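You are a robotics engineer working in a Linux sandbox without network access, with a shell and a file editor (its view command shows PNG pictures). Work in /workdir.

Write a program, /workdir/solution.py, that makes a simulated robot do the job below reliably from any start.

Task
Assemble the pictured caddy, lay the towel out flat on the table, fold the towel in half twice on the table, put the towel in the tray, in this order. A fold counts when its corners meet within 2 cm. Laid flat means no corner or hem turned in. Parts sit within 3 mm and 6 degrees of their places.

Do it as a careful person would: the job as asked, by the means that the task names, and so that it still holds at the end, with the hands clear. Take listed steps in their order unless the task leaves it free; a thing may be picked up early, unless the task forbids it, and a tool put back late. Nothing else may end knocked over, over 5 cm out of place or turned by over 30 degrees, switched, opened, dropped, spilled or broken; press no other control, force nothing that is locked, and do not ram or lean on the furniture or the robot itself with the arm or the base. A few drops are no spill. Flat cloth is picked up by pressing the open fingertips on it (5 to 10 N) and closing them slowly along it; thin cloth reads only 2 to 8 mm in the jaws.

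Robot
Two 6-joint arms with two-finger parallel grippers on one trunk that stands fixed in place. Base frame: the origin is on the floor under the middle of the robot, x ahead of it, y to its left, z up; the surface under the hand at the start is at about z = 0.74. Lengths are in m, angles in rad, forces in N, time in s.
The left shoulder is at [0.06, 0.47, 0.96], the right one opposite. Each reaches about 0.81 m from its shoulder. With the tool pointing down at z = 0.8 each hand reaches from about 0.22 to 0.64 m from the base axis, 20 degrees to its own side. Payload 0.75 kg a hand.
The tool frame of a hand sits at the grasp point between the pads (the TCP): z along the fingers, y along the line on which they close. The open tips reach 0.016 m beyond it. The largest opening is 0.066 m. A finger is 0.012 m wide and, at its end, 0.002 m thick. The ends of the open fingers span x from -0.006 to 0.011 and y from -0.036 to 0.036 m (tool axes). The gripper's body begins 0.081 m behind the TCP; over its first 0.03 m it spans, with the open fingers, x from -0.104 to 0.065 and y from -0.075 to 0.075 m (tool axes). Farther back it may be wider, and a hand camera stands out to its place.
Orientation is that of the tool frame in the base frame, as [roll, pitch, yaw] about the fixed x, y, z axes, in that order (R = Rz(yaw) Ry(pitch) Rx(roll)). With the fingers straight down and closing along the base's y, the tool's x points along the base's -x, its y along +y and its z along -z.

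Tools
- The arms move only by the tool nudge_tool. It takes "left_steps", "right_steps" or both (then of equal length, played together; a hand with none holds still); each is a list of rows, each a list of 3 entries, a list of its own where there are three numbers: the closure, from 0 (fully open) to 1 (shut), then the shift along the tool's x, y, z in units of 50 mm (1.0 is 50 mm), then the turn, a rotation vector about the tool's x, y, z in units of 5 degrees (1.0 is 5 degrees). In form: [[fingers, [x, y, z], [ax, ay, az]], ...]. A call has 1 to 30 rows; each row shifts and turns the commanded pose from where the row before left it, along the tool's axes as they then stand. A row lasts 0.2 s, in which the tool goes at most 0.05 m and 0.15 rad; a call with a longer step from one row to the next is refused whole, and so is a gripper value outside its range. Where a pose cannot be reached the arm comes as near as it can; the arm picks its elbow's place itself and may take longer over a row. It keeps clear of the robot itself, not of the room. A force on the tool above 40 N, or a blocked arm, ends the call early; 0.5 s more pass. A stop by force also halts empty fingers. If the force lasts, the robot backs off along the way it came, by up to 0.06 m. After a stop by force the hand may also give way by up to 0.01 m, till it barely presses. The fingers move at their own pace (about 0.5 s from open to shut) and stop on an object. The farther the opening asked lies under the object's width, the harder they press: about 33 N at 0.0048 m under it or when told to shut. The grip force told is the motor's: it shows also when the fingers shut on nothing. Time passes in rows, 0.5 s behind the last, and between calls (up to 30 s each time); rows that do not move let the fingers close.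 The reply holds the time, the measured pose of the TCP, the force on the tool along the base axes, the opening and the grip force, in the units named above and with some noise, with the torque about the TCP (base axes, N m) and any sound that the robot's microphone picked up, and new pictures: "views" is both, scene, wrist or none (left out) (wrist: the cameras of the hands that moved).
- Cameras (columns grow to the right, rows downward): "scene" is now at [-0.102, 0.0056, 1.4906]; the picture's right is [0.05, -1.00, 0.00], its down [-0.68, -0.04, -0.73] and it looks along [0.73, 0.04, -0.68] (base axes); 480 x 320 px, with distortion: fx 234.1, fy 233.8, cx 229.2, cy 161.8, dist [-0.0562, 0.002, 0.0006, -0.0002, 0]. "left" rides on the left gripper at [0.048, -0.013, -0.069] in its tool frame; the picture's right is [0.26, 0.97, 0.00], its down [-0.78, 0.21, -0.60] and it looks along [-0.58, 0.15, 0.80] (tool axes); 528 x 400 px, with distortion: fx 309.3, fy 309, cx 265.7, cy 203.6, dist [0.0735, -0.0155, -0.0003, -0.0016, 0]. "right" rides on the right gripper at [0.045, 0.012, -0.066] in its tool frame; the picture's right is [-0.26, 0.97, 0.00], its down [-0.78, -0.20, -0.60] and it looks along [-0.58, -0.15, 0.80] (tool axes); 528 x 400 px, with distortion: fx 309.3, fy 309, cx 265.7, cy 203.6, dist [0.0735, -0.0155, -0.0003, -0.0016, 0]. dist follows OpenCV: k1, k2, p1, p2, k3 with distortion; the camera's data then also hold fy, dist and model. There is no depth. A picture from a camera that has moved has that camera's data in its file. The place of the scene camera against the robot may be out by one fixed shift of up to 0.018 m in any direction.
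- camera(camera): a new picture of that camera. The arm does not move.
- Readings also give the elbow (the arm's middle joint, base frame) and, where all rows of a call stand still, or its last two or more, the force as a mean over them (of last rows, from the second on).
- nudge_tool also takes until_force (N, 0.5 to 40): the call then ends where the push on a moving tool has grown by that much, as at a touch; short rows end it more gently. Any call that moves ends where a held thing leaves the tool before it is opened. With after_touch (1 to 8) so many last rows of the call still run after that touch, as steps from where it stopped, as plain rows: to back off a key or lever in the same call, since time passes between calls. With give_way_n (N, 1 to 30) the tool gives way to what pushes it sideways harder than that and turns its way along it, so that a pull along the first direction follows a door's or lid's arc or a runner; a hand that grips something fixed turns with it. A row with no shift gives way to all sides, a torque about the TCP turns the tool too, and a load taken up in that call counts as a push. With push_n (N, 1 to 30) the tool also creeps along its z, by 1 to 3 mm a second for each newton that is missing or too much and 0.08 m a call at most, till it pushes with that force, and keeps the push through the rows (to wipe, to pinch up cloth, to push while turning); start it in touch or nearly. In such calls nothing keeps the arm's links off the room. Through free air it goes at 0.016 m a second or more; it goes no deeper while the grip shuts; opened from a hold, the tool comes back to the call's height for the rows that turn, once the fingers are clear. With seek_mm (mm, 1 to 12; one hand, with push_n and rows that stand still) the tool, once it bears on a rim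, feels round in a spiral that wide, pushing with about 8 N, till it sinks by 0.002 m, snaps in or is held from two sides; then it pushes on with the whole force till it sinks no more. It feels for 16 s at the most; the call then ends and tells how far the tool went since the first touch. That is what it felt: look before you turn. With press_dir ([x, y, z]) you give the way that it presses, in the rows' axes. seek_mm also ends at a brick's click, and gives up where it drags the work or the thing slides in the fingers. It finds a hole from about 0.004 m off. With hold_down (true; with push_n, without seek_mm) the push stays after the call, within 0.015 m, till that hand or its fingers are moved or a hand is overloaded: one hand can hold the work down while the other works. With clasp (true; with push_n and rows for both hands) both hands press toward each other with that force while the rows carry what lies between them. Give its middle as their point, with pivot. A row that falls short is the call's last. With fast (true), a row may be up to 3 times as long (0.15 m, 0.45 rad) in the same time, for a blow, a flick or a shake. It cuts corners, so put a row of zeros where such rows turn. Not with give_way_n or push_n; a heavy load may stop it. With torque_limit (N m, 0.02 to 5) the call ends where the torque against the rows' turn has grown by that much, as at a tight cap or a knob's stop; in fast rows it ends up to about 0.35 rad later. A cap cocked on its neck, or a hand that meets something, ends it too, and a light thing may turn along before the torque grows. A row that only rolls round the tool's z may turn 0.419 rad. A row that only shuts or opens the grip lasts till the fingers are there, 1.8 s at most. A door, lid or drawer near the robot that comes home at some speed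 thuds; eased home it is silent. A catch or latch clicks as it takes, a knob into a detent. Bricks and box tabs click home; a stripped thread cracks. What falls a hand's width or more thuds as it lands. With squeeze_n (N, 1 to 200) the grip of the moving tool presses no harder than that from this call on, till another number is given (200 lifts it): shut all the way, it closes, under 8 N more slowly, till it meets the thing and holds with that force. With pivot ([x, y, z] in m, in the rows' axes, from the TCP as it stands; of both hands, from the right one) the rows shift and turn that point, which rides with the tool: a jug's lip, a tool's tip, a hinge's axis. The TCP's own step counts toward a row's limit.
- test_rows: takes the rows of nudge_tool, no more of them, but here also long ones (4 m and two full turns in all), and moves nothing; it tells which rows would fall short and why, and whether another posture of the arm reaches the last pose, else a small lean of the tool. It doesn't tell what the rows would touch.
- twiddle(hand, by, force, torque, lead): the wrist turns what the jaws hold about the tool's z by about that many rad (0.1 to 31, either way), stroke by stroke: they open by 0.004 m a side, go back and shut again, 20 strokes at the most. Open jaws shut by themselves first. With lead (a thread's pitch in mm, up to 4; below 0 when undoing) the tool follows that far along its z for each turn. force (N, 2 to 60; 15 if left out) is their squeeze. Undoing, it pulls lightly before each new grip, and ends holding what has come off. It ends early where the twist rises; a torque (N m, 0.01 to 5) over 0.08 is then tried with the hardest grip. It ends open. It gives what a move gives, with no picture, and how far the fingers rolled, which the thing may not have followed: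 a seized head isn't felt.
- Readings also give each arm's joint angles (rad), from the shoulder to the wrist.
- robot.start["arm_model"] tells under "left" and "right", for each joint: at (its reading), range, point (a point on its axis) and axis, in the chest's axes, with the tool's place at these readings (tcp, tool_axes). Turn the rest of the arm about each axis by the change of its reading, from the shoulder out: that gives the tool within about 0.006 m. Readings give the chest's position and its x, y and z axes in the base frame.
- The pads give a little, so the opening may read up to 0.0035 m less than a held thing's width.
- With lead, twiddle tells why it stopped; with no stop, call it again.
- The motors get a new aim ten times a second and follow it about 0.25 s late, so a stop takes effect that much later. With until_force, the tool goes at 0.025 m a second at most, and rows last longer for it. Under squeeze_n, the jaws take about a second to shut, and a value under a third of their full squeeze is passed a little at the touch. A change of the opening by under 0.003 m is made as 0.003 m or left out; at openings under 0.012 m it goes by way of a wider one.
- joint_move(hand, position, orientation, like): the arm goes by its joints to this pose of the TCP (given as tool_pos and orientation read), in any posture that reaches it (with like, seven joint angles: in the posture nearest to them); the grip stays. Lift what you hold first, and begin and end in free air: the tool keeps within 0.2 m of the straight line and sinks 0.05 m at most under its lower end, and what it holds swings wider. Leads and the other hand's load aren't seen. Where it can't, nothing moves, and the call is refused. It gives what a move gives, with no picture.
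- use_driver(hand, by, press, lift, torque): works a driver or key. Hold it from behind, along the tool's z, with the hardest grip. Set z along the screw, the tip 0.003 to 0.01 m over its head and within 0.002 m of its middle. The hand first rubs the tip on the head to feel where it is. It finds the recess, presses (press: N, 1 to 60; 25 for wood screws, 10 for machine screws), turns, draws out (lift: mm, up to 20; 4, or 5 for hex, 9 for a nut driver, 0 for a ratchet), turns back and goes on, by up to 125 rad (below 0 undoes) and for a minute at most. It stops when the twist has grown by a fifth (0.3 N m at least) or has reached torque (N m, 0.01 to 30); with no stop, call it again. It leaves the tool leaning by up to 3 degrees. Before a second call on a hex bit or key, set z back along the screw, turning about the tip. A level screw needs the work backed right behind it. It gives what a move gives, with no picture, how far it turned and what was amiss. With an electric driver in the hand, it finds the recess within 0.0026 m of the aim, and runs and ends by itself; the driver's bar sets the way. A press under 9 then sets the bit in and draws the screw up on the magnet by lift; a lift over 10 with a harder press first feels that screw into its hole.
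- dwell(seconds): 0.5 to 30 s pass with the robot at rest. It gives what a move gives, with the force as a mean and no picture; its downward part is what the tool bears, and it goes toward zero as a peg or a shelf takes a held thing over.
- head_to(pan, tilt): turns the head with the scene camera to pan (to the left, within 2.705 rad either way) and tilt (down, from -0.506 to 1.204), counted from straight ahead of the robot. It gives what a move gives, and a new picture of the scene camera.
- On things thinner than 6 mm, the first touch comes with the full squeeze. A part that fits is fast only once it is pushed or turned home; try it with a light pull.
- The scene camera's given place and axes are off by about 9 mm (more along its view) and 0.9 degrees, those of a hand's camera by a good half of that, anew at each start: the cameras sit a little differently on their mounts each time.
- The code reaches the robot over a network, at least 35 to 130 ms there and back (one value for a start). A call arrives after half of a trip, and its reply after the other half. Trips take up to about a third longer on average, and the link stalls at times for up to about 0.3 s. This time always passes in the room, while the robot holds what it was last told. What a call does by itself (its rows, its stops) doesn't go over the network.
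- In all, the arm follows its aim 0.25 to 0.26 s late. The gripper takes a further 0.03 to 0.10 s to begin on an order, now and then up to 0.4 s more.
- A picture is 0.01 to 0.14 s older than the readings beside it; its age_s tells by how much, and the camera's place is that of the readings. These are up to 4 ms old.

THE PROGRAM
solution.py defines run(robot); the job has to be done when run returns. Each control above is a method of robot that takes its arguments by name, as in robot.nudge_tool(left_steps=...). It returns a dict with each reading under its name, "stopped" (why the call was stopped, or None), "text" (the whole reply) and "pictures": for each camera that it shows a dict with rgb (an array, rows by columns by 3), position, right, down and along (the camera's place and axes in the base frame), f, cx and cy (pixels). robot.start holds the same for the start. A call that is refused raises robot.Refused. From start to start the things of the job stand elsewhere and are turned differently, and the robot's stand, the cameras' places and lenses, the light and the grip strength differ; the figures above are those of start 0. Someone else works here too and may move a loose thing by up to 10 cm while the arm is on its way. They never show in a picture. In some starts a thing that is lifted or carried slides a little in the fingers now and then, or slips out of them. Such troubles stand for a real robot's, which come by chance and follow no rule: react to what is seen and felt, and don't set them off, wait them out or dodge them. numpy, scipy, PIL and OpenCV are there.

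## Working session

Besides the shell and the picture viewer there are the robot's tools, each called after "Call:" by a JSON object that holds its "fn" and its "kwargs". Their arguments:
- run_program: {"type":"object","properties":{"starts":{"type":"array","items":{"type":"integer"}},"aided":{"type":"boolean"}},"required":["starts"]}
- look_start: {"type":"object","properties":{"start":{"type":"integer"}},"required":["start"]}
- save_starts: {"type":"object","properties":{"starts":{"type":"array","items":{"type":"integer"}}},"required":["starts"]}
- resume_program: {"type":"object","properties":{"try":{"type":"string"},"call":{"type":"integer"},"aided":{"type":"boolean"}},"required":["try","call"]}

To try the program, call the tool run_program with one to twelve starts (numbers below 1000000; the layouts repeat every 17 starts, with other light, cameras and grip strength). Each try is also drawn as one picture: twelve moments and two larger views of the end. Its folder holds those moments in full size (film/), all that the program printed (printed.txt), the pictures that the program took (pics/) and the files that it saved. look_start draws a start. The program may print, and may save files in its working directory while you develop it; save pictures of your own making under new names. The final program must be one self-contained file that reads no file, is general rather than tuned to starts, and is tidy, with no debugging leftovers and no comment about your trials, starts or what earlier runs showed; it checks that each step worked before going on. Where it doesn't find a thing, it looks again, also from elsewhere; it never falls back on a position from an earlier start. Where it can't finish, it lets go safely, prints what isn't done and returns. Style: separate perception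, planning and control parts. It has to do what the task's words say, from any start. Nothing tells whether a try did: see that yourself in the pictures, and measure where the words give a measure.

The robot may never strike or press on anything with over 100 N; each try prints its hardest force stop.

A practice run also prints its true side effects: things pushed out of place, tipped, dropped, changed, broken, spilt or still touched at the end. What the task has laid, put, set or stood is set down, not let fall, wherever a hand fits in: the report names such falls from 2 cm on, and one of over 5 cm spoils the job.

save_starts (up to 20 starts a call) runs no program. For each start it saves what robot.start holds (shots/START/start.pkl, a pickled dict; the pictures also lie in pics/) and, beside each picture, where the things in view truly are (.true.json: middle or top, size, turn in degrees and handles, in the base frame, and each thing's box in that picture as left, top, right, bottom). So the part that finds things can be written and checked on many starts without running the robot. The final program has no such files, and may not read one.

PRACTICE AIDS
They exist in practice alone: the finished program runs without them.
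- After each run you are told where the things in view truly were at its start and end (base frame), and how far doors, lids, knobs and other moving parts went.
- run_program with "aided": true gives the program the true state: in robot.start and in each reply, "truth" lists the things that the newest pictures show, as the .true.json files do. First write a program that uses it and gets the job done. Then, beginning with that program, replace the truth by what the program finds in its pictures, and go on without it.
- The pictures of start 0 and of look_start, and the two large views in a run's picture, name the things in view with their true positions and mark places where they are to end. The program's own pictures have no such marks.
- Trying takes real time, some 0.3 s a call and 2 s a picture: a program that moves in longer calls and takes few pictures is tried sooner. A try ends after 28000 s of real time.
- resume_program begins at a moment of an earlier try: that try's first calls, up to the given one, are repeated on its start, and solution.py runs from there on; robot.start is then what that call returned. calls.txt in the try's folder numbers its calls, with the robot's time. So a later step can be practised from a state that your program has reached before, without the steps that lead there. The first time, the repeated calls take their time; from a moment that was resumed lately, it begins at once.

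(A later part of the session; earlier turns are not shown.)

```bash
cd /workdir; cat src/42_cloth.py src/50_task.py src/60_run.py
```

```text
# ======================================================================================
# Control: handling cloth
# ======================================================================================

WIPE = 0.025            # how far the fingers wipe over an edge that they let go of
FRICTION_READING = 4.5  # what the joints' friction adds to the reading of a downward push

# How a pinch at an edge is made: the opening, how far the outer finger stands on the cloth, the tilt that
# lowers that finger, the way that the hand goes as it shuts, the force with which it bears on the table,
# the least that the jaws then read, and how far the edge reaches beyond the fingers once it is laid down.
Bite = collections.namedtuple("Bite", "opening outer tilt sweep force thinnest flap")
SMALL_BITE = Bite(0.03, -0.006, 0.08, 0.0, 7.0, 0.001, 0.011)
WIDE_BITE = Bite(0.038, -0.006, 0.06, 0.0, 7.0, 0.001, 0.017)
PLEAT = Bite(0.04, 0.018, 0.0, 0.0, 7.0, 0.001, 0.035)
TWO_EDGES = (Bite(0.034, -0.006, 0.09, 0.021, 9.0, 0.00195, 0.026), Bite(0.038, -0.006, 0.055, 0.026, 11.0, 0.00195, 0.03),
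             Bite(0.043, -0.006, 0.075, 0.028, 12.0, 0.00195, 0.034))
TWO_FOLDS = (Bite(0.04, -0.006, 0.11, 0.023, 8.0, 0.00195, 0.03), Bite(0.044, -0.006, 0.1, 0.027, 10.0, 0.00195, 0.034),
             Bite(0.044, -0.006, 0.075, 0.028, 12.0, 0.00195, 0.034))


def bear(rig, motions, force):
    """Ends the motions of some arms with each bearing on what it stands on with a force."""
    motions = [motion.wait(1, press=force + 3).wait(1) for motion in motions]
    for _ in range(4):
        rig.play(*motions)
        readings = {motion.arm: motion.arm.read("mean force") for motion in motions}
        missing = {arm: force + FRICTION_READING - push[2] for arm, push in readings.items() if length(push) < 20}
        motions = [arm.plan().wait(1, press=arm.press + 0.7 * lack).wait(1) for arm, lack in missing.items() if lack > 1.5]
        if not motions:
            return


def press_down(rig, poses, opening, force):
    """Sets the fingers of some arms down at their poses."""
    bear(rig, [arm.plan().line(shifted(tool, 0.025 * UP), opening=opening).line(shifted(tool, 0.002 * UP), 0.04)
               for arm, tool in poses.items()], force)


def sweeping(arm, tool, bite, press):
    """A motion that shuts the fingers of a tilted hand so that the higher one stays where it presses
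    on the cloth, while the lower one sweeps over the table and turns the edge up against it. The
    hand is sent a little ahead, since the table's friction holds it back."""
    side, step = np.sign(tool[2, 1]), abs(tool[2, 1]) * bite.opening
    arm.opening = width = arm.width
    start, motion = arm.tool, arm.plan().wait(1, press=press)
    inward, rotation = unit(point(side * tool[:2, 1], 0)), start[:3, :3]
    pivot = apply(start, [0, side * width / 2, FINGER_TIP]) + (bite.sweep - bite.opening / 2) * inward
    for gap in np.linspace(width, 0, int(width / 0.004) + 2)[1:]:
        more = step * (1 / max(gap, bite.opening / SCOOP) - 1 / max(width, bite.opening / SCOOP))
        steeper, same = (pose(each, pivot - each @ [0, side * gap / 2, FINGER_TIP])
                         for each in (turn(more * np.cross(inward, UP)) @ start[:3, :3], rotation))
        motion.line(reached := steeper if usable(arm.model, steeper) else same, rows=1, opening=gap)
        rotation = reached[:3, :3]
    return motion


def pinch(rig, poses, bite):
    """Presses the open fingers of some arms down astride an edge of the cloth, shuts them slowly
    and eases off. Cloth that slides on the fingers meanwhile ends a call, which is then taken up again."""
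    press_down(rig, poses, bite.opening, bite.force)
    presses = {arm: arm.press + 0.35 * bite.force for arm in poses}
    for _ in range(4 if bite.sweep else 0):
        with contextlib.suppress(Stopped):
            if sweeps := [sweeping(arm, tool, bite, presses[arm]) for arm, tool in poses.items() if arm.width > 0.012]:
                rig.play(*sweeps)
            break
    rig.grip(list(poses), 0.0, 1 if bite.sweep else 4)
    lifted = {arm: shifted(arm.tool, 0.012 * UP) for arm in poses}
    for _ in range(2):
        with contextlib.suppress(Stopped):
            return rig.play(*[arm.plan().wait(1, press=0).line(tool, 0.06) for arm, tool in lifted.items()])


def carry(rig, routes, speed=0.15, rotations=None, rows=None, **options):
    """Takes the fingertips of some arms through their routes' places, in step. `rotations` lists
    for an arm the tool's rotation at each place, and `rows` the length of each leg. Fails if cloth
    is lost on the way."""
    motions, holding = [arm.plan() for arm in routes], [arm for arm in routes if arm.holds]
    for leg, places in enumerate(zip(*routes.values())):
        wanted = [rotations[arm][leg] if rotations else pointing_down(upright_yaw(arm.tool)) for arm in routes]
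        seconds = max(max(length(place - fingertips(motion.tool)) / speed, motion.turn_to(place, rotation) / 0.7)
                      for motion, place, rotation in zip(motions, places, wanted))
        for motion, place, rotation in zip(motions, places, wanted):
            motion.carry(place, rows[leg] if rows else int(seconds / ROW_TIME) + 1, rotation)
    views = rig.play(*motions, **options)
    if not all(arm.holds for arm in holding):
        raise Failure("the towel slipped out of the fingers")
    return views


def release(rig, arms, opening=0.03):
    """Opens the fingers and draws them up."""
    rig.grip(arms, opening, 1)
    shift_hands(rig, arms, 0.06 * UP)


def shift_hands(rig, arms, shift, speed=0.15):
    carry(rig, {arm: [arm.tips + shift] for arm in arms}, speed, {arm: [arm.tool[:3, :3]] for arm in arms})


def wiping(arm, way):
    """A motion that wipes by some way just above what the fingers stand on, and leaves it."""
    end, rotation = arm.tips + way + 0.002 * UP, arm.tool[:3, :3]
    return arm.plan().carry(end, 3, rotation).wait(2).carry(end + 0.05 * UP, 2, rotation)


def smooth_out(rig, arms, outward):
    """Lets go of an edge so that the fingers lay down what has stood up between them."""
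    rig.grip(arms, 0.012 + max(arm.width for arm in arms), 1)
    motions = [next((wiping(arm, way * outward) for way in (WIPE, 0.018, 0.01) if feasible(wiping, arm, way * outward)),
                    arm.plan().carry(arm.tips + 0.05 * UP, 2, arm.tool[:3, :3])) for arm in arms]
    with contextlib.suppress(Stopped):
        rig.play(*motions)
    rig.grip(arms, OPENING, 1)


def iron(rig, arm, start, end, rotation):
    """Turns the tip of a corner back out. The shut fingers feel for the cloth at a place behind it,
    pass just above the cloth to where the tip belongs, and press it down there."""
    tool = arm.model.tool(arm.plan().reach(start, rotation))
    rig.play(arm.plan().goto(shifted(tool, 0.04 * UP), opening=0.0))
    press_down(rig, {arm: tool}, 0.0, 3.0)
    level = arm.tips[2]
    motion = arm.plan().wait(1, press=0).carry(arm.tips + 0.004 * UP, 2, rotation).carry(point(end, level + 0.0035), 7, rotation)
    with contextlib.suppress(Stopped):
        bear(rig, [motion.carry(point(end, level), 2, rotation)], 4.0)
    rig.play(arm.plan().wait(1, press=0).carry(point(end, level + 0.06), 3, rotation))


def drag(rig, paths, rotations):
    """Slides cloth over what it lies on, with the shut fingers of some arms pressed on it.
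    The paths list a place for each row."""
    starts = {arm: arm.model.tool(arm.plan().reach(path[0], rotations[arm])) for arm, path in paths.items()}
    rig.play(*[arm.plan().goto(shifted(tool, 0.05 * UP), opening=0.0) for arm, tool in starts.items()])
    press_down(rig, starts, 0.0, 4.0)
    motions = []
    for arm, path in paths.items():
        motion, sunk = arm.plan(), arm.tips[2] - path[0][2]
        for place in path[1:]:
            joints = reaching(arm.model, place + sunk * UP, rotations[arm], motion.steps[-1][0])
            motion.add([motion.steps[-1][0] if joints is None else joints])
        motions.append(motion.wait(1, press=0))
    with contextlib.suppress(Stopped):
        rig.play(*motions)
    release(rig, list(paths), 0.0)
    rig.grip(list(paths), OPENING, 1)
# ======================================================================================
# The task: getting to know the robot and the table
# ======================================================================================

ROBOT_TIME, REAL_TIME = 6000.0, 21000.0  # how long the job may take, by the robot's clock and by the computer's


def own_places(body, places):
    """Places on the table as seen from a body that stands on it."""
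    return (places[..., :2] - body.place[:2]) @ rot_z(body.yaw)[:2, :2]


class Workplace:
    """What is known about the table, and the means to learn it."""

    def __init__(self, rig):
        self.rig, self.began = rig, time.time()
        self.tray = self.near_edge = self.left_edge = self.leaflet = None
        rig.left.model.floor = rig.right.model.floor = self.floor

    @property
    def time_left(self):
        return ROBOT_TIME * (1 - max(self.rig.reading["t"] / ROBOT_TIME, (time.time() - self.began) / REAL_TIME))

    def rest(self, *arms, **changes):
        away = [arm for arm in arms if np.abs(arm.joints - resting_posture(arm.side)).max() > 0.1]
        if away:
            self.rig.play(*[arm.plan().swing(resting_posture(arm.side), 0.3, **changes) for arm in away])

    def covers(self, places):
        """Whether these places lie within the table's edges."""
        near, left = (own_places(edge, places)[..., 0] for edge in (self.near_edge, self.left_edge))
        return (near < -0.004) & (left < -0.007)

    def bare(self, places, margin=0.004):
        """Whether these places lie on the table, and by a margin beside the tray."""
        return self.covers(places) & ~self.in_tray(places, -margin)

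    def in_tray(self, places, margin=0.0):
        return (np.abs(own_places(self.tray, places)) < TRAY_SIZE[:2] / 2 - margin).all(-1)

    def floor(self, places):
        """The heights that are safely above the table and the tray."""
        return TABLE + np.where(self.in_tray(places, -0.035), TRAY_SIZE[2] + 0.004, 0.012)

    def follow_tray(self, view):
        """Finds the tray anew if a view shows that it has been moved."""
        trays = [self.tray.loose(Body.RESTING)]
        with contextlib.suppress(Failure):
            trays.append(spot_tray([view]))
        for tray in trays:
            fit([view], [tray], [8, 5, 3, 2])
        tray = max(trays, key=lambda tray: tray.support)
        if tray.support > 0.6 and (length(tray.place - self.tray.place) > 0.008 or abs(wrap(tray.yaw - self.tray.yaw)) > 0.05):
            self.tray = tray

    def survey(self, arm, targets, low, high, count):
        postures = survey_postures(arm.model, arm.camera.pose(), targets, low, high, count)
        views = [self.rig.play(arm.plan().swing(q), look=True)[0] for q in shortest_tour(arm.joints, postures)]
        self.rest(arm)
        return views

    def calibrate(self):
        """Learns the errors of both arms and all cameras, and where the fixed things stand."""
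        self.rig.aim_head()
        for count in (9, 11, 13):
            with contextlib.suppress(*TROUBLES):
                return self.try_calibration(count)
        raise Failure("the tray and the table's edges were not found")

    def try_calibration(self, count):
        """Fits the fingers, the tray and the table's edges to so many views of each hand."""
        rig, fingers = self.rig, []
        models = rig.left.model, rig.right.model
        unknowns = [unknown for model in models for unknown in model.unknowns]
        for unknown in unknowns + [rig.camera.mount]:
            unknown.value[:] = 0
        for arm in (rig.left, rig.right):
            view = arm.look()
            fingers += [Finger(view, 1), Finger(view, -1)]
            fit([view], fingers[-2:], [40, 30, 20, 12, 6, 4, 3], calibrate=[arm.model.mount])
        self.rest(rig.left, rig.right)
        overview = rig.look()
        self.tray = tray = spot_tray([overview])
        near, left = spot_table_edges([overview])
        middle, corner = tray.place, np.array([near.place[0] + 0.05, left.place[1] - 0.05, TABLE])
        views = self.survey(rig.left, [middle + [0, 0.03, 0], corner, middle + [-0.08, 0.08, 0]],
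                            (0.22, middle[1] + 0.05, 0.99), (0.6, 0.45, 1.2), count)
        views += self.survey(rig.right, [middle, middle + [-0.08, -0.25, 0], middle + [-0.05, -0.12, 0]],
                             (0.25, middle[1] - 0.45, 0.99), (0.6, middle[1] + 0.05, 1.2), count)
        fit(views, [tray], [48, 40, 28], calibrate=[u for model in models for u in (model.offsets, model.stand)])
        fit(views, [tray] + fingers, [18, 10, 6], calibrate=unknowns)
        fit(views, [near, left], [36, 24, 16])
        fit(views, [tray, near, left] + fingers, [14, 9, 6, 4, 3, 2, 2], calibrate=unknowns)
        landmarks = [body.fixed() for body in (tray, near, left)]
        scan([overview], landmarks, rig.camera.mount, 20)
        fit([overview], landmarks, [3, 2, 2], calibrate=[rig.camera.mount])
        if min(body.support for body in (tray, near, left)) < 0.65 or min(body.support for body in landmarks) < 0.45:
            raise Failure("the views do not agree")
        self.near_edge, self.left_edge, self.leaflet = near, left, spot_leaflet(overview)
# ======================================================================================
# The whole job
# ======================================================================================

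def assemble_caddy(place):
    Assembly(place).assemble()


def put_towel_away(place):
    """Lays the towel flat, folds it and puts it in the tray; starts over if it comes undone."""
    spreading, folding = Spreading(place), Folding(place)
    for attempt in itertools.count():
        outline = spreading.lay_flat(anew=attempt > 0)
        try:
            return folding.stow(folding.fold_twice(outline))
        except TROUBLES as trouble:
            folding.let_go()
            if place.time_left < ATTEMPT_TIME:
                raise
            report(trouble)


def run(robot):
    place, undone = Workplace(Rig(robot)), []
    try:
        place.calibrate()
    except Failure as failure:
        print("nothing is done:", failure)
        return
    for name, job in (("the caddy", assemble_caddy), ("the towel", put_towel_away)):
        try:
            job(place)
        except TROUBLES as trouble:
            undone.append(f"{name} is not done: {trouble}")
            TowelHands(place).withdraw([place.rig.left, place.rig.right])
    print("; ".join(undone) or "done")
```

```bash
cd /workdir; cat src/40_control.py; cat src/32_lane.py
```

```text
# ======================================================================================
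# Control: moving the soft arms exactly, gripping, taking pictures
# ======================================================================================

ROW_TIME = 0.2
FRICTION = np.array([3.3, 17.0, 9.0, 3.5, 4.3, 4.5]) * 1e-3    # how far each joint trails its command
COMPLIANCE = np.array([2.1, 2.4, 1.1, 3.5, 3.5, 3.5]) * 1e-3   # rad that a joint gives per N m


def sag(joints, force):
    """How far the joints give under the arm's weight and a force on the tool."""
    axes, pivots = joint_axes(joints)
    (_, _, tool), (elbow, wrist, tcp) = links(joints)
    loads = [(elbow / 2, -11.0 * UP, 2), ((elbow + wrist) / 2, -12.4 * UP, 3),
             (wrist + 0.08 * tool[:, 2], -11.0 * UP, 6), (tcp, force, 6)]
    torques = np.zeros(6)
    for place, load, carried_by in loads:
        torques[:carried_by] += (np.cross(place - pivots, load) * axes).sum(1)[:carried_by]
    return COMPLIANCE * torques


class Motion:
    """A planned run of one arm: for each row the joint angles, opening and force of pressing."""

    def __init__(self, arm):
        self.arm = arm
        self.steps = [(arm.joints, arm.opening, arm.press)]

    @property
    def tool(self):
        return self.arm.model.tool(self.steps[-1][0])

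    def add(self, path, opening=None, press=None):
        _, old_opening, old_press = self.steps[-1]
        opening = old_opening if opening is None else opening
        press = old_press if press is None else press
        for share, joints in zip(np.linspace(0, 1, len(path) + 1)[1:], path):
            self.steps.append((joints, old_opening + share * (opening - old_opening),
                               old_press + share * (press - old_press)))
        return self

    def rows_to(self, target, speed):
        distance, angle = separation(self.tool, target)
        return max(1, int(np.ceil(max(distance / speed, angle / 0.6) / ROW_TIME)))

    def line(self, target, speed=0.15, rows=None, **changes):
        """Goes on to a pose along a straight line."""
        start, path = self.tool, [self.steps[-1][0]]
        rows = rows or self.rows_to(target, speed)
        for share in np.linspace(0, 1, rows + 1)[1:]:
            joints = self.arm.model.solve(blend(start, target, share), path[-1])
            if joints is None:
                raise Failure(f"the {self.arm.side} arm cannot reach {target[:3, 3].round(2)}")
            path.append(joints)
        return self.add(path[1:], **changes)

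    def shift(self, shift, speed=0.15, **options):
        return self.line(shifted(self.tool, shift), speed, **options)

    def swing(self, joints, speed=0.2, **changes):
        """Goes on to a posture by turning all joints evenly."""
        start = self.steps[-1][0]
        tools = [forward(q) for q in np.linspace(start, joints, 9)]
        distance, angle = np.sum([separation(a, b) for a, b in zip(tools, tools[1:])], 0)
        rows = int(np.ceil(max(distance / speed, angle / 0.6, np.abs(joints - start).max() / 0.9, 0.01) / ROW_TIME))
        return self.add(np.linspace(start, joints, rows + 1)[1:], **changes)

    def reach(self, place, rotation, near=None, **options):
        joints = reaching(self.arm.model, place, rotation, near, **options)
        if joints is None:
            raise Failure(f"the {self.arm.side} arm cannot reach {place.round(2)}")
        return joints

    def turn_to(self, place, rotation):
        """The angle through which the tool turns on its way to a place."""
        return separation(self.tool, self.arm.model.tool(self.reach(place, rotation)))[1]

    def carry(self, place, rows, rotation):
        """Takes the fingertips straight to a place and the tool as near to a rotation as it gets there."""
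        start, end, path = self.tool, self.arm.model.tool(self.reach(place, rotation)), [self.steps[-1][0]]
        for share in np.linspace(0, 1, rows + 1)[1:]:
            between = fingertips(start) + share * (place - fingertips(start))
            path.append(self.reach(between, blend(start, end, share)[:3, :3], path[-1], relaxed=FULL_STRETCH))
        return self.add(path[1:])

    def goto(self, tool, speed=0.25, **changes):
        """Swings to the posture for a pose."""
        joints = self.arm.model.solve(tool)
        if joints is None:
            raise Failure(f"the {self.arm.side} arm cannot reach {tool[:3, 3].round(2)}")
        return self.swing(joints, speed, **changes)

    def wait(self, rows, **changes):
        return self.add([self.steps[-1][0]] * rows, **changes)

    def commands(self):
        """Poses to command, which lead the planned ones by the joints' friction and sag."""
        commands = []
        for (before, _, _), (joints, opening, press) in zip(self.steps, self.steps[1:]):
            loaded = sag(joints, press * UP)
            effort = joints - before + np.clip(sag(joints, 0 * UP) - loaded, -5e-4, 5e-4)
            lead = FRICTION * np.clip(effort / 5e-4, -1, 1)
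            commands.append((self.arm.model.shoulder @ forward(joints + lead - loaded), opening))
        return commands


class Arm:
    """One arm with its gripper and camera."""

    def __init__(self, rig, side):
        self.rig, self.side = rig, side
        self.model = ArmModel(side)
        self.camera = Camera(rig.reading["pictures"][side], self.model, self.joints, self.width)
        self.opening, self.press = OPENING, 0.0
        self.command = None

    def read(self, name):
        return np.array(self.rig.reading[f"{self.side}_{name}"], float)

    @property
    def joints(self):
        stated = pose(Rotation.from_euler("xyz", self.read("orientation")).as_matrix(), self.read("tool_pos"))
        angles = self.read("joint angles")[[0, 1, 3, 4, 5, 6]]
        if self.side == "left":
            angles *= [-1, 1, 1, -1, 1, -1]
        exact = backward(inverse(self.model.shoulder) @ stated, angles, 0.605)
        return angles if exact is None or np.abs(exact - angles).max() > 0.05 else exact

    @property
    def tool(self):
        return self.model.tool(self.joints)

    @property
    def width(self):
        return float(self.read("grip_width"))

    @property
    def tips(self):
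        return fingertips(self.tool)

    @property
    def holds(self):
        return bool(self.opening == 0 and self.width > 0.001)

    def plan(self):
        return Motion(self)

    def take_over(self):
        """Makes the commanded pose known by commanding the pose at which the arm stands."""
        joints = self.joints
        self.command = self.model.shoulder @ forward(joints - sag(joints, 0 * UP))
        angles = Rotation.from_matrix(self.command[:3, :3]).as_euler("xyz")
        self.rig.call("joint_move", hand=self.side, position=self.command[:3, 3].tolist(),
                      orientation=angles.tolist(), like=self.read("joint angles").tolist())

    def row(self, command, opening):
        step = inverse(self.command) @ command
        rotation = turn_vector(step[:3, :3])
        self.command = self.command @ pose(turn(rotation), step[:3, 3])
        return [float(np.clip(1 - opening / OPENING, 0, 1)), (step[:3, 3] / 0.05).tolist(),
                (rotation / np.radians(5)).tolist()]

    def settle(self, target, tolerance=0.0007):
        """Corrects what is left of the way to a pose."""
        for _ in range(3):
            distance, angle = separation(self.tool, target)
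            if distance < tolerance and angle < 15 * tolerance:
                return
            self.rig.play(self.plan().line(target, 0.05))

    def land(self, target, tolerance=0.0006, axes=(1, 1, 0)):
        """Comes straight down to a pose again and again, each time allowing for the last miss along
        some axes, till it is met."""
        aim = target
        for _ in range(4):
            error = (self.tool - target)[:3, 3] * axes
            if length(error) < tolerance:
                return
            aim = shifted(aim, -np.clip(error, -0.004, 0.004))
            self.rig.play(self.plan().shift(0.005 * UP, rows=2).line(shifted(aim, 0.005 * UP), rows=2).line(aim, rows=3))

    def view(self, picture):
        return View(self.camera, picture, self.joints, self.width)

    def look(self):
        return self.view(self.rig.call("camera", camera=self.side)["pictures"][self.side])


class Rig:
    """The robot: both arms and the scene camera."""

    def __init__(self, robot):
        self.robot = robot
        self.reading = dict(robot.start)
        self.camera = Camera(self.reading["pictures"]["scene"])
        self.left, self.right = Arm(self, "left"), Arm(self, "right")

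    def call(self, tool, **arguments):
        try:
            reply = getattr(self.robot, tool)(**arguments)
        except self.robot.Refused as refusal:
            raise Failure(f"{tool} was refused: {refusal}") from refusal
        self.reading.update(reply)
        return reply

    def look(self):
        return View(self.camera, self.call("camera", camera="scene")["pictures"]["scene"])

    def aim_head(self):
        self.camera = Camera(self.call("head_to", pan=0.0, tilt=0.85)["pictures"]["scene"])

    def grip(self, arms, opening, rows, **options):
        """Opens or shuts the fingers evenly over some rows, while the arms keep still."""
        steps = {}
        for arm in arms:
            openings = np.linspace(max(arm.opening, arm.width), opening, rows + 1)[1:].clip(0, OPENING)
            steps[f"{arm.side}_steps"] = [[1 - float(each) / OPENING, [0, 0, 0], [0, 0, 0]] for each in openings]
            arm.opening = opening
        if self.call("nudge_tool", **steps, **options)["stopped"]:
            self.call("nudge_tool", **{side: own[-1:] for side, own in steps.items()}, **options)
            for arm in arms:
                arm.command, arm.press = None, 0.0

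    def play(self, *motions, look=False, **options):
        """Runs the motions of one or both arms together; with `look`, returns their views."""
        count = max(len(motion.steps) for motion in motions)
        tracks = []
        for motion in motions:
            if motion.arm.command is None:
                motion.arm.take_over()
            commands = motion.wait(count + 1 - len(motion.steps)).commands()
            tracks.append(commands[:-1] + commands[-2:-1] * 2 + commands[-1:])
        rows = {motion.arm: [] for motion in motions}
        for aims in zip(*tracks):
            starts = [arm.command for arm in rows]
            gaps = np.array([separation(start, aim) for start, (aim, _) in zip(starts, aims)])
            parts = max(1, int(np.ceil((gaps / [0.049, 0.147]).max() / (3 if options.get("fast") else 1))))
            for part in range(1, parts + 1):
                for arm, start, (aim, opening) in zip(rows, starts, aims):
                    rows[arm].append(arm.row(blend(start, aim, part / parts), opening))
        for motion in motions:
            _, motion.arm.opening, motion.arm.press = motion.steps[-1]
        total = len(rows[motions[0].arm])
        for first in range(0, total, 30):
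            steps = {f"{arm.side}_steps": own[first:first + 30] for arm, own in rows.items()}
            if look and first + 30 >= total:
                options["views"] = "wrist"
            reply = self.call("nudge_tool", **steps, **options)
            if reply["stopped"] or "out of reach" in reply["text"]:
                for arm in rows:
                    arm.command, arm.press = None, 0.0
                raise Stopped(f"a move ended early: {reply['stopped'] or 'it fell short'}")
        return [arm.view(reply["pictures"][arm.side]) for arm in rows] if look else None
# ======================================================================================
# Planning: where on the table the towel is worked on
# ======================================================================================

class Lane:
    """The free table left of the tray. Its frame lies on the table's near edge and on the lane's
    right border; places in it are given as (ahead, across, height)."""

    def __init__(self, near_edge, left_edge, tray):
        corner = crossing((near_edge.place[:2], near_edge.pose()[:2, 1]), (left_edge.place[:2], left_edge.pose()[:2, 1]))
        table = pose(rot_z(near_edge.yaw - np.pi), point(corner, TABLE))
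        free = -apply(inverse(table) @ tray.pose(), TRAY.solids[0])[:, 1].max()
        self.width = min(free - 0.03, max(0.505, corner[1] - 0.02))
        self.frame = table @ pose(position=(0, -self.width, 0))
        self.yaw = bearing(self.frame[:3, 0])
        self.chart = Chart((corner[0] - 0.04, corner[1] - 0.95), (corner[0] + 0.7, corner[1] + 0.04), 0.002)

    def at(self, ahead, across, height=0.0):
        return apply(self.frame, [ahead, across, height])

    def local(self, place):
        return apply(inverse(self.frame), point(place, TABLE))[:2]
```

```bash
cd /workdir; cat src/24_cloth.py
```

```text
# ======================================================================================
# Perception: the towel
# ======================================================================================

CLOTH = TABLE + 0.002  # height of flat cloth
TOWEL_LENGTH, TOWEL_WIDTH = 0.468, 0.33


def redness(view):
    """Above 0 on the towel's red checks, however the light is tinted."""
    return view.tones[..., 0] - view.tones[..., 1] * WHITE[0] / WHITE[1] - 0.14


def clothness(view, chart, bare):
    """0 on the wood, 1 on the towel, whose red and white checks are both bluer than the wood.
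    Both levels are taken from where the view shows the bare cells of a chart."""
    blue = view.tones[..., 1] / WHITE[1]
    levels, count = chart.merge([view], [blue], CLOTH)
    seen, checks = bare & (count > 0), shrunk(chart.merge([view], [redness(view)], CLOTH)[0] > 0, 1)
    cloth = levels[seen & ~checks & grown(checks & seen, round(0.008 / chart.cell))]
    cloth = max(np.median(cloth), 0.65) if len(cloth) else 1.0
    wood = levels[seen & (levels < cloth - 0.4)]
    wood = np.median(wood) if len(wood) else cloth - 0.8
    return np.clip((blue - wood) / (cloth - wood), 0, 1)


def fit_line(points):
    """A point on the best line through the points, its direction and their scatter round it."""
    middle = points.mean(0)
    _, spread, axes = np.linalg.svd(points - middle, full_matrices=False)
    return middle, axes[0] * np.sign(axes[0] @ (points[-1] - points[0])), spread[1] / np.sqrt(len(points))


def crossing(first, second):
    """Where two lines, each a point and a direction, meet."""
    steps = np.linalg.lstsq(np.column_stack([first[1], -second[1]]), second[0] - first[0], rcond=None)[0]
    return first[0] + steps[0] * first[1]


class Tip:
    """A point of the towel's outline, with the heading from it into the cloth and the directions
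    of its two flanks."""

    def __init__(self, contour, index, reach):
        sides = [contour[(index + way * np.arange(reach // 6, reach)) % len(contour)] for way in (1, -1)]
        lines = [fit_line(side) for side in sides]
        self.place = contour[index]
        self.bluntness = length(crossing(*lines) - self.place)
        if self.bluntness < 0.006:
            self.place = crossing(*lines)
        self.inward = bearing(lines[0][1] + lines[1][1])
        self.angle = float(np.arccos(np.clip(lines[0][1] @ lines[1][1], -1, 1)))
        self.roughness = max(line[2] for line in lines)
        self.flanks = [line[1] for line in lines]

    def inside(self, depth):
        return self.place + depth * heading(self.inward)[:2]


class Outline:
    """The towel's outline on a chart of the table, as far as the views show it."""

    STEP = 0.001  # distance between the points of the contour

    def __init__(self, views, chart, table):
        """`table` tells which places lie on the table, and at which of them it is bare."""
        top, bare = table.covers(chart.xy), table.bare(chart.xy)
        for eye in map(View.eye, views):
            bare &= ~table.in_tray(chart.xy + (eye[:2] - chart.xy) * TRAY_SIZE[2] / (eye[2] - TABLE), -0.004)
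        share, count = chart.merge(views, [clothness(view, chart, bare) for view in views], CLOTH, least=True)
        self.red = chart.merge(views, [redness(view) for view in views], CLOTH)[0]
        self.chart, self.seen, self.known = chart, count > 0, (count > 0) & bare
        checks = shrunk(self.red > 0, 1) & top
        red = grown(checks, round(0.054 / chart.cell))
        beyond_sheen = grown(shrunk(share > 0.78, round(0.002 / chart.cell)), round(0.006 / chart.cell))
        cloth = np.where(self.known, red, shrunk(red, round(0.05 / chart.cell))) & top & beyond_sheen & (share > 0.5)
        cloth |= grown(checks, 1) & grown(cloth, round(0.012 / chart.cell)) & top
        found, labels = cv2.connectedComponents(np.uint8(cloth))
        red_areas = np.bincount(labels[self.red > 0], minlength=found + 1)[1:] * chart.cell**2
        if red_areas.max() < 0.0001:
            raise Failure("the towel is not in view")
        self.mask = labels == 1 + red_areas.argmax()
        border = max(cv2.findContours(np.uint8(self.mask), cv2.RETR_EXTERNAL, cv2.CHAIN_APPROX_NONE)[0], key=len)
        border = gaussian_filter1d(np.float32(chart.places(border[:, 0])), 1.0, axis=0, mode="wrap")
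        self.area = cv2.contourArea(border)
        closed = np.vstack([border, border[:1]])
        run = np.r_[0, np.cumsum(np.linalg.norm(np.diff(closed, axis=0), axis=1))]
        self.contour = np.stack([np.interp(np.arange(0, run[-1], self.STEP), run, c) for c in closed.T], -1)
        self.sure = lookup(shrunk(np.pad(self.known, 1), 2)[1:-1, 1:-1], chart.cells(self.contour))

    def tip_at(self, index, reach=0.035):
        return Tip(self.contour, index, round(reach / self.STEP))

    def tips(self, reach=0.035, widest=2.2):
        """The points at which the outline turns outward through less than the angle `widest`."""
        count, steps = len(self.contour), round(reach / self.STEP)
        ahead, behind = (unit(np.roll(self.contour, way * steps * 2 // 3, 0) - self.contour) for way in (-1, 1))
        angles = np.arccos(np.clip((ahead * behind).sum(1), -1, 1))
        convex = lookup(self.mask, self.chart.cells(self.contour + unit(ahead + behind) * reach / 4))
        angles[~convex] = np.pi
        sharpest = angles == minimum_filter1d(angles, steps, mode="wrap")
        sure = minimum_filter1d(self.sure, steps, mode="wrap")
        return [self.tip_at(i, reach) for i in range(count) if sharpest[i] and sure[i] and angles[i] < widest]

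    def tip_toward(self, outward, near=None, within=0.06):
        """The point of the outline that lies farthest along a heading, of those near a place."""
        usable = np.ones(len(self.contour), bool)
        if near is not None:
            usable = self.sure & (np.linalg.norm(self.contour - near[:2], axis=1) < within)
        if not usable.any():
            raise Failure("the towel is not where it was seen")
        return self.tip_at(np.where(usable, self.contour @ heading(outward)[:2], -np.inf).argmax(), 0.04)

    def border(self, inner, inward):
        """Where the line through a place with the heading `inward` comes onto the cloth."""
        places = inner[:2] + np.arange(0.02, -0.07, -self.STEP / 2)[:, None] * heading(inward)[:2]
        covered = np.flatnonzero(lookup(self.mask, self.chart.cells(places)))
        return places[covered[-1]] if len(covered) else inner[:2]

    def edge_points(self, middle, outward, half_length, within=0.035):
        """Points of the edge that faces `outward` and passes near `middle`, over `half_length` to either side."""
        ahead, across = heading(outward)[:2], heading(outward + np.pi / 2)[:2]
        offsets = self.contour - middle[:2]
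        close, points = np.abs(offsets @ ahead) < within, []
        for station in np.arange(-half_length, half_length, 0.003):
            column = np.flatnonzero(close & (np.abs(offsets @ across - station) < 0.0015))
            if len(column) and self.sure[index := column[(offsets[column] @ ahead).argmax()]]:
                points.append(self.contour[index])
        return points

    def distance_from(self, corners):
        """The farthest that the outline lies from the sides of a polygon."""
        polygon = np.float32(corners * 1000)
        return max(abs(cv2.pointPolygonTest(polygon, tuple(place * 1000), True)) for place in self.contour[::4]) / 1000

    def shows(self, place):
        """Whether the views show a place and what is round it."""
        return lookup(self.seen, self.chart.cells(place[:2] + circle(0.012, 0)[:, :2])).all()

    def edges_at(self, tip, outward, sideways):
        """The lines of the two edges that face these headings, a little way from the tip between them."""
        return (fit_edge(self.edge_points(tip - 0.05 * heading(sideways)[:2], outward, 0.03)),
                fit_edge(self.edge_points(tip - 0.045 * heading(outward)[:2], sideways, 0.025)))

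    def corner(self, near, outward, sideways):
        """Where the two edges that face these headings would meet if the corner lay quite flat."""
        tip = self.tip_toward(bearing(heading(outward) + heading(sideways)), near).place
        with contextlib.suppress(Failure):
            if length((corner := crossing(*self.edges_at(tip, outward, sideways))) - tip) < 0.025:
                return corner
        return tip

    def dog_ear(self, near, inward):
        """Where a corner would lie if it were flat, and how far short of that the cloth ends. If its
        edges are not square to each other, more than its tip is turned in."""
        tip = self.tip_toward(inward + np.pi, near).place
        with contextlib.suppress(Failure):
            edges = self.edges_at(tip, inward + 0.75 * np.pi, inward - 0.75 * np.pi)
            if abs(edges[0][1] @ edges[1][1]) < 0.24:
                offsets = self.contour - (corner := crossing(*edges))
                return corner, (offsets @ heading(inward)[:2]).min(where=np.linalg.norm(offsets, axis=1) < 0.06, initial=0.06)
        return tip - 0.015 * heading(inward)[:2], 0.025

    def stripes(self, region, angle):
        """How clearly the checks in a region run along and across a heading."""
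        inner = np.float32(shrunk(self.mask, 3))
        red = self.red - cv2.GaussianBlur(self.red * inner, (0, 0), 10) / (cv2.GaussianBlur(inner, (0, 0), 10) + 1e-3)
        region, energy = np.float32(region) * inner, 0.0
        for way in (angle, angle + np.pi / 2):
            kernel, step = np.zeros((35, 35), np.float32), np.round(17 * heading(way)[1::-1]).astype(int)
            cv2.line(kernel, 17 - step, 17 + step, 1)
            along, share = (cv2.filter2D(image, -1, kernel / kernel.sum()) for image in (red * region, region))
            energy += (along[share > 0.9]**2).sum() / ((share > 0.9).sum() + 1)
        return energy


def fit_edge(points):
    """The line through most of the points."""
    if len(points := np.array(points)) < 8:
        raise Failure("an edge of the towel is hidden")
    line = fit_line(points)
    for _ in range(3):
        distances = np.abs((points - line[0]) @ [line[1][1], -line[1][0]])
        line = fit_line(points[distances <= max(np.percentile(distances, 70), 0.002)])
    return line


def far_corners(outlines, guesses, yaw):
    """The left and right end of the edge that faces a heading, from outlines that show parts of it.
    One of the ends may be hidden."""
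    ahead, width = heading(yaw)[:2], length(guesses[0] - guesses[1])

    def edge(*where):
        return fit_edge([place for outline in outlines for place in outline.edge_points(*where, 0.05)])

    leftward, spots = unit(guesses[0] - guesses[1]), []
    for side, guess in zip((1, -1), guesses):
        with contextlib.suppress(Failure):
            spots.append(edge(guess - side * 0.045 * leftward, yaw, 0.035))
    if not spots:
        raise Failure("the towel's far side is hidden")
    leftward = unit(spots[0][0] - spots[1][0]) if len(spots) == 2 else unit(leftward + spots[0][1] * np.sign(spots[0][1] @ leftward))
    far_side, middles = (spots[0][0], leftward), []
    for side, guess in zip((1, -1), guesses):
        with contextlib.suppress(Failure):
            beside = edge(crossing(far_side, (guess, ahead)) - 0.04 * ahead, yaw + side * np.pi / 2, 0.028)[0]
            middles.append(far_side[0] + ((beside - far_side[0]) @ leftward - side * width / 2) * leftward)
    if not middles:
        raise Failure("the towel's far corners are hidden")
    return np.mean(middles, 0) + np.outer([1, -1], leftward) * width / 2


def left_out(view, outward, table):
    """Whether a hand's picture shows cloth on the table just behind the finger on the side of a heading."""
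    tool = view.tool()
    tips, outward, across = fingertips(tool), np.sign(tool[:3, 1] @ heading(outward)) * unit(tool[:2, 1]), unit(tool[:2, 0])
    places = [[point(tips[:2] + out * outward + side * across, CLOTH + 0.002) for out in np.arange(0.006, 0.0125, 0.002)]
              for side in np.arange(-0.004, 0.005, 0.002)]
    chart, pixels = Chart(tips - 0.12, tips + 0.12, 0.002), view.project(np.array(places))
    cloth = sample(np.float32(clothness(view, chart, table.bare(chart.xy))), pixels) > 0.5
    return (cloth & lookup(view.clear, pixels)).mean() > 0.35


def checked_extent(view, middle):
    """The width and the length of the folded towel at a place, by its red checks, which show also in the white tray."""
    chart = Chart(middle[:2] - 0.2, middle[:2] + 0.2, 0.001)
    red = shrunk(chart.merge([view], [redness(view)], CLOTH + 0.006)[0] > 0, 1)
    labels = cv2.connectedComponents(np.uint8(grown(red, 12)))[1]
    if not red.any():
        raise Failure("the towel is not in view")
    return np.sort(cv2.minAreaRect(np.float32(chart.xy[red & (labels == np.bincount(labels[red]).argmax())]))[1])


def side_lengths(corners):
    return np.linalg.norm(np.roll(corners, -1, 0) - corners, axis=1)


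class Sheet:
    """The towel seen as a quadrangle. Its corners are in the order near left, near right, far
    right, far left; `axis` is the heading of its longer sides, and `flaw` the farthest that the
    outline lies from the quadrangle's sides."""

    def __init__(self, outline):
        contour = outline.contour
        box = cv2.boxPoints(cv2.minAreaRect(np.float32(contour))).astype(float)
        box = np.array(sorted(box, key=lambda corner: (bearing(corner - box.mean(0)) - np.pi / 2) % (2 * np.pi)))
        sides = unit(np.roll(box, -1, 0) - box)
        self.tips = [outline.tip_toward(bearing(outward)) for outward in np.roll(sides, 1, 0) - sides]
        self.corners = np.array([outline.corner(tip.place, bearing(before), bearing(-after))
                                 for tip, before, after in zip(self.tips, np.roll(sides, 1, 0), sides)])
        self.sides = side_lengths(self.corners)
        self.yaw = bearing(self.corners[[0, 3]].mean(0) - self.corners[[1, 2]].mean(0)) - np.pi / 2
        self.axis = self.yaw + np.pi / 2 * (self.sides[::2].sum() > self.sides[1::2].sum())
        self.outline, self.flaw = outline, outline.distance_from(self.corners)

    def measures(self, across, ahead, tolerance=0.028):
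        """Whether it is a rectangle of about this size."""
        return np.abs(self.sides - [across, ahead] * 2).max() < tolerance and self.flaw < tolerance


class Hem:
    """The near side of a towel that is spread out somehow: its left and right corner, and how far
    it strays from a straight line between them."""

    def __init__(self, outline, yaw):
        self.tips = [outline.tip_toward(yaw + side * 2.4) for side in (1, -1)]
        self.corners = np.array([tip.place for tip in self.tips])
        self.length = length(self.corners[0] - self.corners[1])
        across = unit(self.corners[0] - self.corners[1])
        stations, depths = ((outline.contour - self.corners[1]) @ way for way in (across, [across[1], -across[0]]))
        samples = np.arange(0.015, max(self.length - 0.01, 0.06), 0.01)
        edge = [depths.min(where=np.abs(stations - station) < 0.005, initial=0.5) for station in samples]
        self.waviness = float(np.ptp(edge - np.polyval(np.polyfit(samples, edge, 2), samples)))

    @property
    def fair(self):
        return -0.045 < self.length - TOWEL_LENGTH < 0.03 and self.waviness < 0.03

    @property
    def neat(self):
        return (abs(self.length - TOWEL_LENGTH) < 0.03 and self.waviness < 0.015
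                and all(abs(tip.angle - np.pi / 2) < 0.55 for tip in self.tips))


def uppermost_peak(outline, left, right):
    """Whether of two peaks of a towel that lies doubled along its diagonal the left one belongs
    to the upper layer: where the layers overlap, the checks then run along its hem."""
    way = np.sign(np.cos(left.inward))
    hems = left.inward - way * left.angle / 2, right.inward + way * right.angle / 2
    notch = crossing((left.place, heading(hems[0])[:2]), (right.place, heading(hems[1])[:2]))
    offsets = outline.chart.xy - notch
    overlap = ((offsets @ heading(hems[0] + way * np.pi / 2)[:2] > 0) & (offsets @ heading(hems[1] - way * np.pi / 2)[:2] > 0)
               & (np.linalg.norm(offsets, axis=2) < 0.16))
    return outline.stripes(overlap, hems[0]) > outline.stripes(overlap, hems[1])
```

```bash
cd /workdir; cat dev/exp/w12.py; cat dev/tw.py; cat dev/fake2.py | head -150
```

```text
after(Spreading,'lay_flat',lambda r,s,**k:spread('FLAT'))
_stow=Folding.stow
@guarded
def run(robot):
    rig,w=setup(robot); note('began',time.strftime('%H:%M:%S')); LIMIT[1]=3000
    global FLIPS
    FLIPS=2 if w.number in (1,2,4,6,15) else 0
    if w.number in (14,20,21):
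        try: assemble_caddy(w)
        except Failure as e: report(e)
        rig.look(); note('CADDY END t',round(rig.reading['t']),*[p.name+' '+seat_truth(p) for p in PARTS])
    for _ in range(5):
        try: put_towel_away(w); spread('END')
        except Failure as e: report(e)
def truec(): return apply(W.toMine,W.rig.robot.truth['towel']['own_corners']) if 'towel' in W.rig.robot.truth else np.zeros((4,3))
def _pinched(r,rig,poses,bite):
    rig.look(); c=truec()
    for a,T in poses.items():
        a.look(); d=c-a.tips; k=np.linalg.norm(d,axis=1).argmin()
        note('  pinch #',rig.robot.n,a.side[0],mm(bite[:2]),'F',bite.force,'at',mm(fingertips(T)[:2]),'ax',round(np.degrees(bearing(T[:3,1]))),'lean',round(np.degrees(np.arccos(min(1,-T[2,2])))),'w',a.width,'c',k,mm(d[k]),[mm(x) for j,x in enumerate(d) if j!=k and length(x)<.06])
after(globals(),'pinch',_pinched)
after(Sheet,'__init__',lambda r,s,o:o.area>.03 and s.flaw<.035 and note('  sheet',mm(s.sides),'yaw',round(np.degrees(s.yaw)),'flaw',mm(s.flaw),'blunt',mm([t.bluntness for t in s.tips]),'ang',[round(np.degrees(t.angle)) for t in s.tips],'area',round(o.area/TOWEL_LENGTH/TOWEL_WIDTH,2)))
after(Hem,'__init__',lambda r,s,o,y:s.length>.3 and note('  hem',mm(s.length),'wav',mm(s.waviness),[round(np.degrees(t.angle)) for t in s.tips],s.neat,'area',round(o.area/TOWEL_LENGTH/TOWEL_WIDTH,2)))
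after(globals(),'uppermost_peak',lambda r,*a:note('  left peak on top #',W.rig.robot.n,r))
after(TowelHands,'survey',lambda r,s:corners(W,'survey',False))
after(Spreading,'trail',lambda r,s,*a:(corners(W,'trail',False),r and note('  tail',mm(s.lane.local(r[0].place)),'dist',mm(length(r[0].place-s.left.tips[:2])),'angle',round(np.degrees(r[0].angle)))))
after(Spreading,'lay_diagonal',lambda r,s,m:corners(W,'diagonal',False))
after(Spreading,'upper_peak',lambda r,s,o:note('  peak',mm(r.place),round(np.degrees(r.angle))))
after(Spreading,'free_corner',lambda r,s,o:note('  free',mm(r[0].place),round(np.degrees(r[0].angle)),round(r[0].roughness*1000,1)))
def report(f): note('RETRY #' if isinstance(f,Failure) else 'BUG #',W.rig.robot.n,repr(f),'<-',' '.join(x.name for x in traceback.extract_tb(f.__traceback__) if x.name!='new'))
after(Spreading,'fling_flat',lambda r,s,x:note('MOVE fling',mm(x)))
after(Spreading,'turn_hem_in',lambda r,s,x:note('MOVE turn',mm(x)))
_so=smooth_out
def smooth_out(rig,arms,out):
    corners(W,'  before wipe'); note('   tips',[mm(a.tips-[0,0,TABLE]) for a in arms]); _so(rig,arms,out)
def spread(tag):
    c=truec(); D=np.linalg.norm(c[:,None]-c[None],axis=2); note(tag,'#',W.rig.robot.n,'t',round(W.rig.reading['t']),pairs(),W.rig.robot.truth.get('towel',{}).get('lies_open'))
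after(TowelHands,'slide_corner',lambda r,s,a,c:note('MOVE slide',a.side,mm(s.lane.local(c))))
after(Spreading,'fetch',lambda r,s,o:note('MOVE fetch'))
after(Spreading,'hang',lambda r,s,t:note('  hang',mm([r,s.span]),s.left.read('ft_force').round().tolist()))
after(globals(),'far_corners',lambda r,o,g,y:note('  far #',W.rig.robot.n,mm(r),'guess',mm(g),'true',mm(truec()[:,:2])))
after(globals(),'left_out',lambda r,v,o,t:note('  left_out #',W.rig.robot.n,r))
after(Folding,'turn_strip',lambda r,s,sh:r and (spread('DONE turn_strip'),note('  strip',mm([s.lane.local(c) for c in r.corners]))))
after(Folding,'turn_round',lambda r,s,*a:note('MOVE drag',round(np.degrees(a[2]))))
after(Workplace,'follow_tray',lambda r,s,v:(s.tray is not getattr(s,'old',s.tray) and note('TRAY MOVED',s.tray.place,s.old.place),setattr(s,'old',s.tray)))
after(Folding,'advance',lambda r,s,sh,step,*size:spread('DONE '+step.__name__))
def pairs():
    c=truec(); return {f'{i}{j}':mm([length(c[i,:2]-c[j,:2]),length(c[i]-c[j])]) for i in range(4) for j in range(i) if length(c[i]-c[j])<.12}
after(Folding,'move_tray',lambda r,s,g,tol:note('  tray at #',W.rig.robot.n,mm(s.place.tray.place),round(s.place.tray.yaw,2),'goal',mm(g[:3,3]),round(bearing(g[:3,0]),2),'true',(t:=W.rig.robot.truth.get('tray') or W.rig.robot.truth.get('towel tray')) and (mm(apply(W.toMine,t.get('centre') or t['top'])),t.get('yaw'))))
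def _dog(r,s,near,inward):
    c=truec(); k=np.linalg.norm(c[:,:2]-r[0],axis=1).argmin(); note('  EAR #',W.rig.robot.n,'c',k,'gap',mm(r[1]),'true in',mm((c[k,:2]-r[0])@heading(inward)[:2]),'z',mm(c[k,2]-TABLE),'at',mm(r[0]))
after(Outline,'dog_ear',_dog)
after(globals(),'iron',lambda r,rig,a,*x:note('MOVE iron',a.side))
after(Folding,'turn_packet',lambda r,s,sh:(spread('DONE turn_packet'),note('  packet',mm(r.corners),round(r.axis,2))))
def closeups(s,arm,places,tag):
    try:
        for p in places: s.look_down(arm,p,.19); note('  closeup #',W.rig.robot.n,tag)
    except Failure as e: note('no closeup',e)
    W.rest(arm)
def inward(sh,idx,by=.03): return [sh.corners[i]+by*1.4*unit(sh.corners.mean(0)-sh.corners[i]) for i in idx]
def _tray(r,s,sh):
    W.rest(*s.arms); corners(W,'tray'); spread('TRAY'); note('  local',mm(apply(inverse(W.tray.pose()),truec())))
after(Folding,'put_in_tray',_tray)
after(globals(),'checked_extent',lambda r,v,m:spread('EXTENT %s'%mm(r)))
after(Spreading,'iron_corners',lambda r,s,sh:spread('CHECK %s'%(r,)))
after(Spreading,'next_move',lambda r,s,o,m,a:note('NEXT',r,m))
# dry run of the folding and tray steps, with clearances between the hands and to the assembled caddy
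from fake import *
from scipy.spatial import cKDTree
BOX=np.array(list(itertools.product(np.linspace(-.104,.065,9),np.linspace(-.075,.075,8),(-.081,-.096,-.111))))
BACK=np.array(list(itertools.product(np.linspace(-.045,.045,4),np.linspace(-.045,.045,4),np.linspace(-.11,-.22,6))))
FIN=np.array([[0,y,z] for y in (-.03,0,.03) for z in np.linspace(.016,-.08,5)])
def cloud(a,q):
    T=a.model.tool(q); (_,_,_),(e,wr,_)=links(q+a.model.offsets.value); arm=apply(a.model.base(),np.linspace(wr,e,6))
    return np.vstack([apply(T,np.vstack([BOX,BACK,FIN])),arm])
for n in (sys.argv[1:] or range(17)):
    n=int(n); run=sorted(glob.glob(f'/workdir/runs/0[2-5]?_start{n}')+glob.glob(f'/workdir/runs/0[2-5]?_start{n+17}'))[-1].split('/')[-1]
    Arm.joints,Arm.width,Arm.read=OLD; T=load(run)[2]; rig,w=dry(run); F=Folding(w); S=Spreading(w); L,R=rig.left,rig.right; lane=F.lane; print('==',n,lane.frame[:2,3].round(3))
    c=T['sink caddy']; cad=pose(rot_z(np.radians(c['yaw'])),point(apply(w.toMine,c['centre']),TABLE))
    brush=np.array([apply(cad,[s*abs(PARTS[-1].seat[0,3]),0,z]) for s in (1,-1) for z in np.linspace(0,.1,8)]) 
    worst=[9,9]; where=[]; play0=rig.play
    def play(*ms,**o):
        N=max(len(m.steps) for m in ms); Q={a:[rig.J[a]]*N for a in (L,R)}
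        for m in ms: Q[m.arm]=[m.steps[min(i,len(m.steps)-1)][0] for i in range(N)]
        for ql,qr in zip(Q[L],Q[R]):
            A,B=cloud(L,ql),cloud(R,qr); d=cKDTree(A).query(B)[0].min(); d<worst[0] and where.__setitem__(slice(None),[fingertips(a.model.tool(q)).round(3) for a,q in ((L,ql),(R,qr))]); worst[0]=min(worst[0],d); worst[1]=min(worst[1],cKDTree(brush).query(B)[0].min())
        return play0(*ms,**o)
    rig.play=play; cur=[None]; Arm.width=property(lambda s:max(.0045,s.opening)); Arm.look=lambda s:None
    def closely(s,poses):
        rig.play(*[a.plan().swing(backed_off(a.model,T,.12),.25,opening=OPENING) for a,T in poses.items()]); return [cur[0].outline]*len(poses)
    TowelHands.look_closely=closely; lib.Outline=lambda *a:None; lib.far_corners=lambda o,g,y:(print('    far',g.round(3).tolist()),g+[0,F.lane.at(0,F.lane.local(cur[0].corners[1])[1])[1]+.012-g[1,1]])[1]; lib.left_out=lambda *a:False
    def survey(s): w.rest(L,R); s.lane=Lane(w.near_edge,w.left_edge,w.tray); return cur[0].outline
    TowelHands.survey=survey; lib.Sheet=lambda o:cur[0]; lib.Hem=lambda o,y:type('H',(),{'corners':o.c[:2].copy()})
    def made(c):
        s=sheet(lane,0,1,0,1); c=np.array(sorted(c,key=lambda p:(bearing(p-c.mean(0))-np.pi/2)%(2*np.pi))); s.corners=c; s.outline=Rect(c); s.sides=np.linalg.norm(np.roll(c,-1,0)-c,axis=1)
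        s.yaw=bearing(c[[0,3]].mean(0)-c[[1,2]].mean(0))-np.pi/2; s.axis=s.yaw+np.pi/2*(s.sides[0]>s.sides[1]); return s
    if not hasattr(lib,'_tr'): lib._tr=Folding.turn_round
    def tr(s,spots,goal,angle,*rot):
        lib._tr(s,spots,goal,angle,*rot); mid=np.mean(spots,0); end=goal[:2]+rot_z(angle)[:2,:2]@(mid-spots[1])
        cur[0]=made((cur[0].corners-mid)@rot_z(-angle/CREEP)[:2,:2]+end)
    Folding.turn_round=tr
    def step(name,f):
        t=rig.time; worst[:]=9,9
        try: f(); print('  ',name,'ok',round(rig.time-t),'clear',np.round(worst,3),where if worst[0]<.02 else "",[(a.tips[:2].round(3).tolist(),round(np.degrees(np.arccos(min(1,-a.tool[2,2]))))) for a in (L,R)] if name in('tray','fold2') else '')
        except Failure as e: print('  ',name,'FAIL',e)
    def rest(): w.rest(L,R); L.opening=R.opening=OPENING
    s=cur[0]=sheet(lane,.045,.375,0,.468); os.environ.get('F1') and step('fold1',lambda:(F.fold_sheet(s),rest()))
    inw=unit(np.roll(s.corners,1,0)-s.corners)+unit(np.roll(s.corners,-1,0)-s.corners)
    cur[0]=sheet(lane,.045,.21,0,.468); step('turn',lambda:F.turn_strip(cur[0])); c=lane.local(cur[0].corners[1])[1]
    step('fold2',lambda:F.fold_strip(cur[0])); far=lane.local(R.tips)[0]; rest()
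    cur[0]=sheet(lane,far-.234,far,c,c+.165); step('packet',lambda:F.turn_packet(cur[0])); s=cur[0]; home=w.tray.pose(); g=F.beside(s)
    print('    packet',s.corners.mean(0).round(3),round(s.axis,2),'tray',home[:2,3].round(3),g[:2,3].round(3))
    step('trayL',lambda:F.move_tray(g,.012)); step('tray',lambda:F.put_in_tray(s)); print('     in tray',[apply(inverse(w.tray.pose()),a.tips).round(3) for a in (L,R)]); rest()
    step('trayR',lambda:F.move_tray(home,.025))
```

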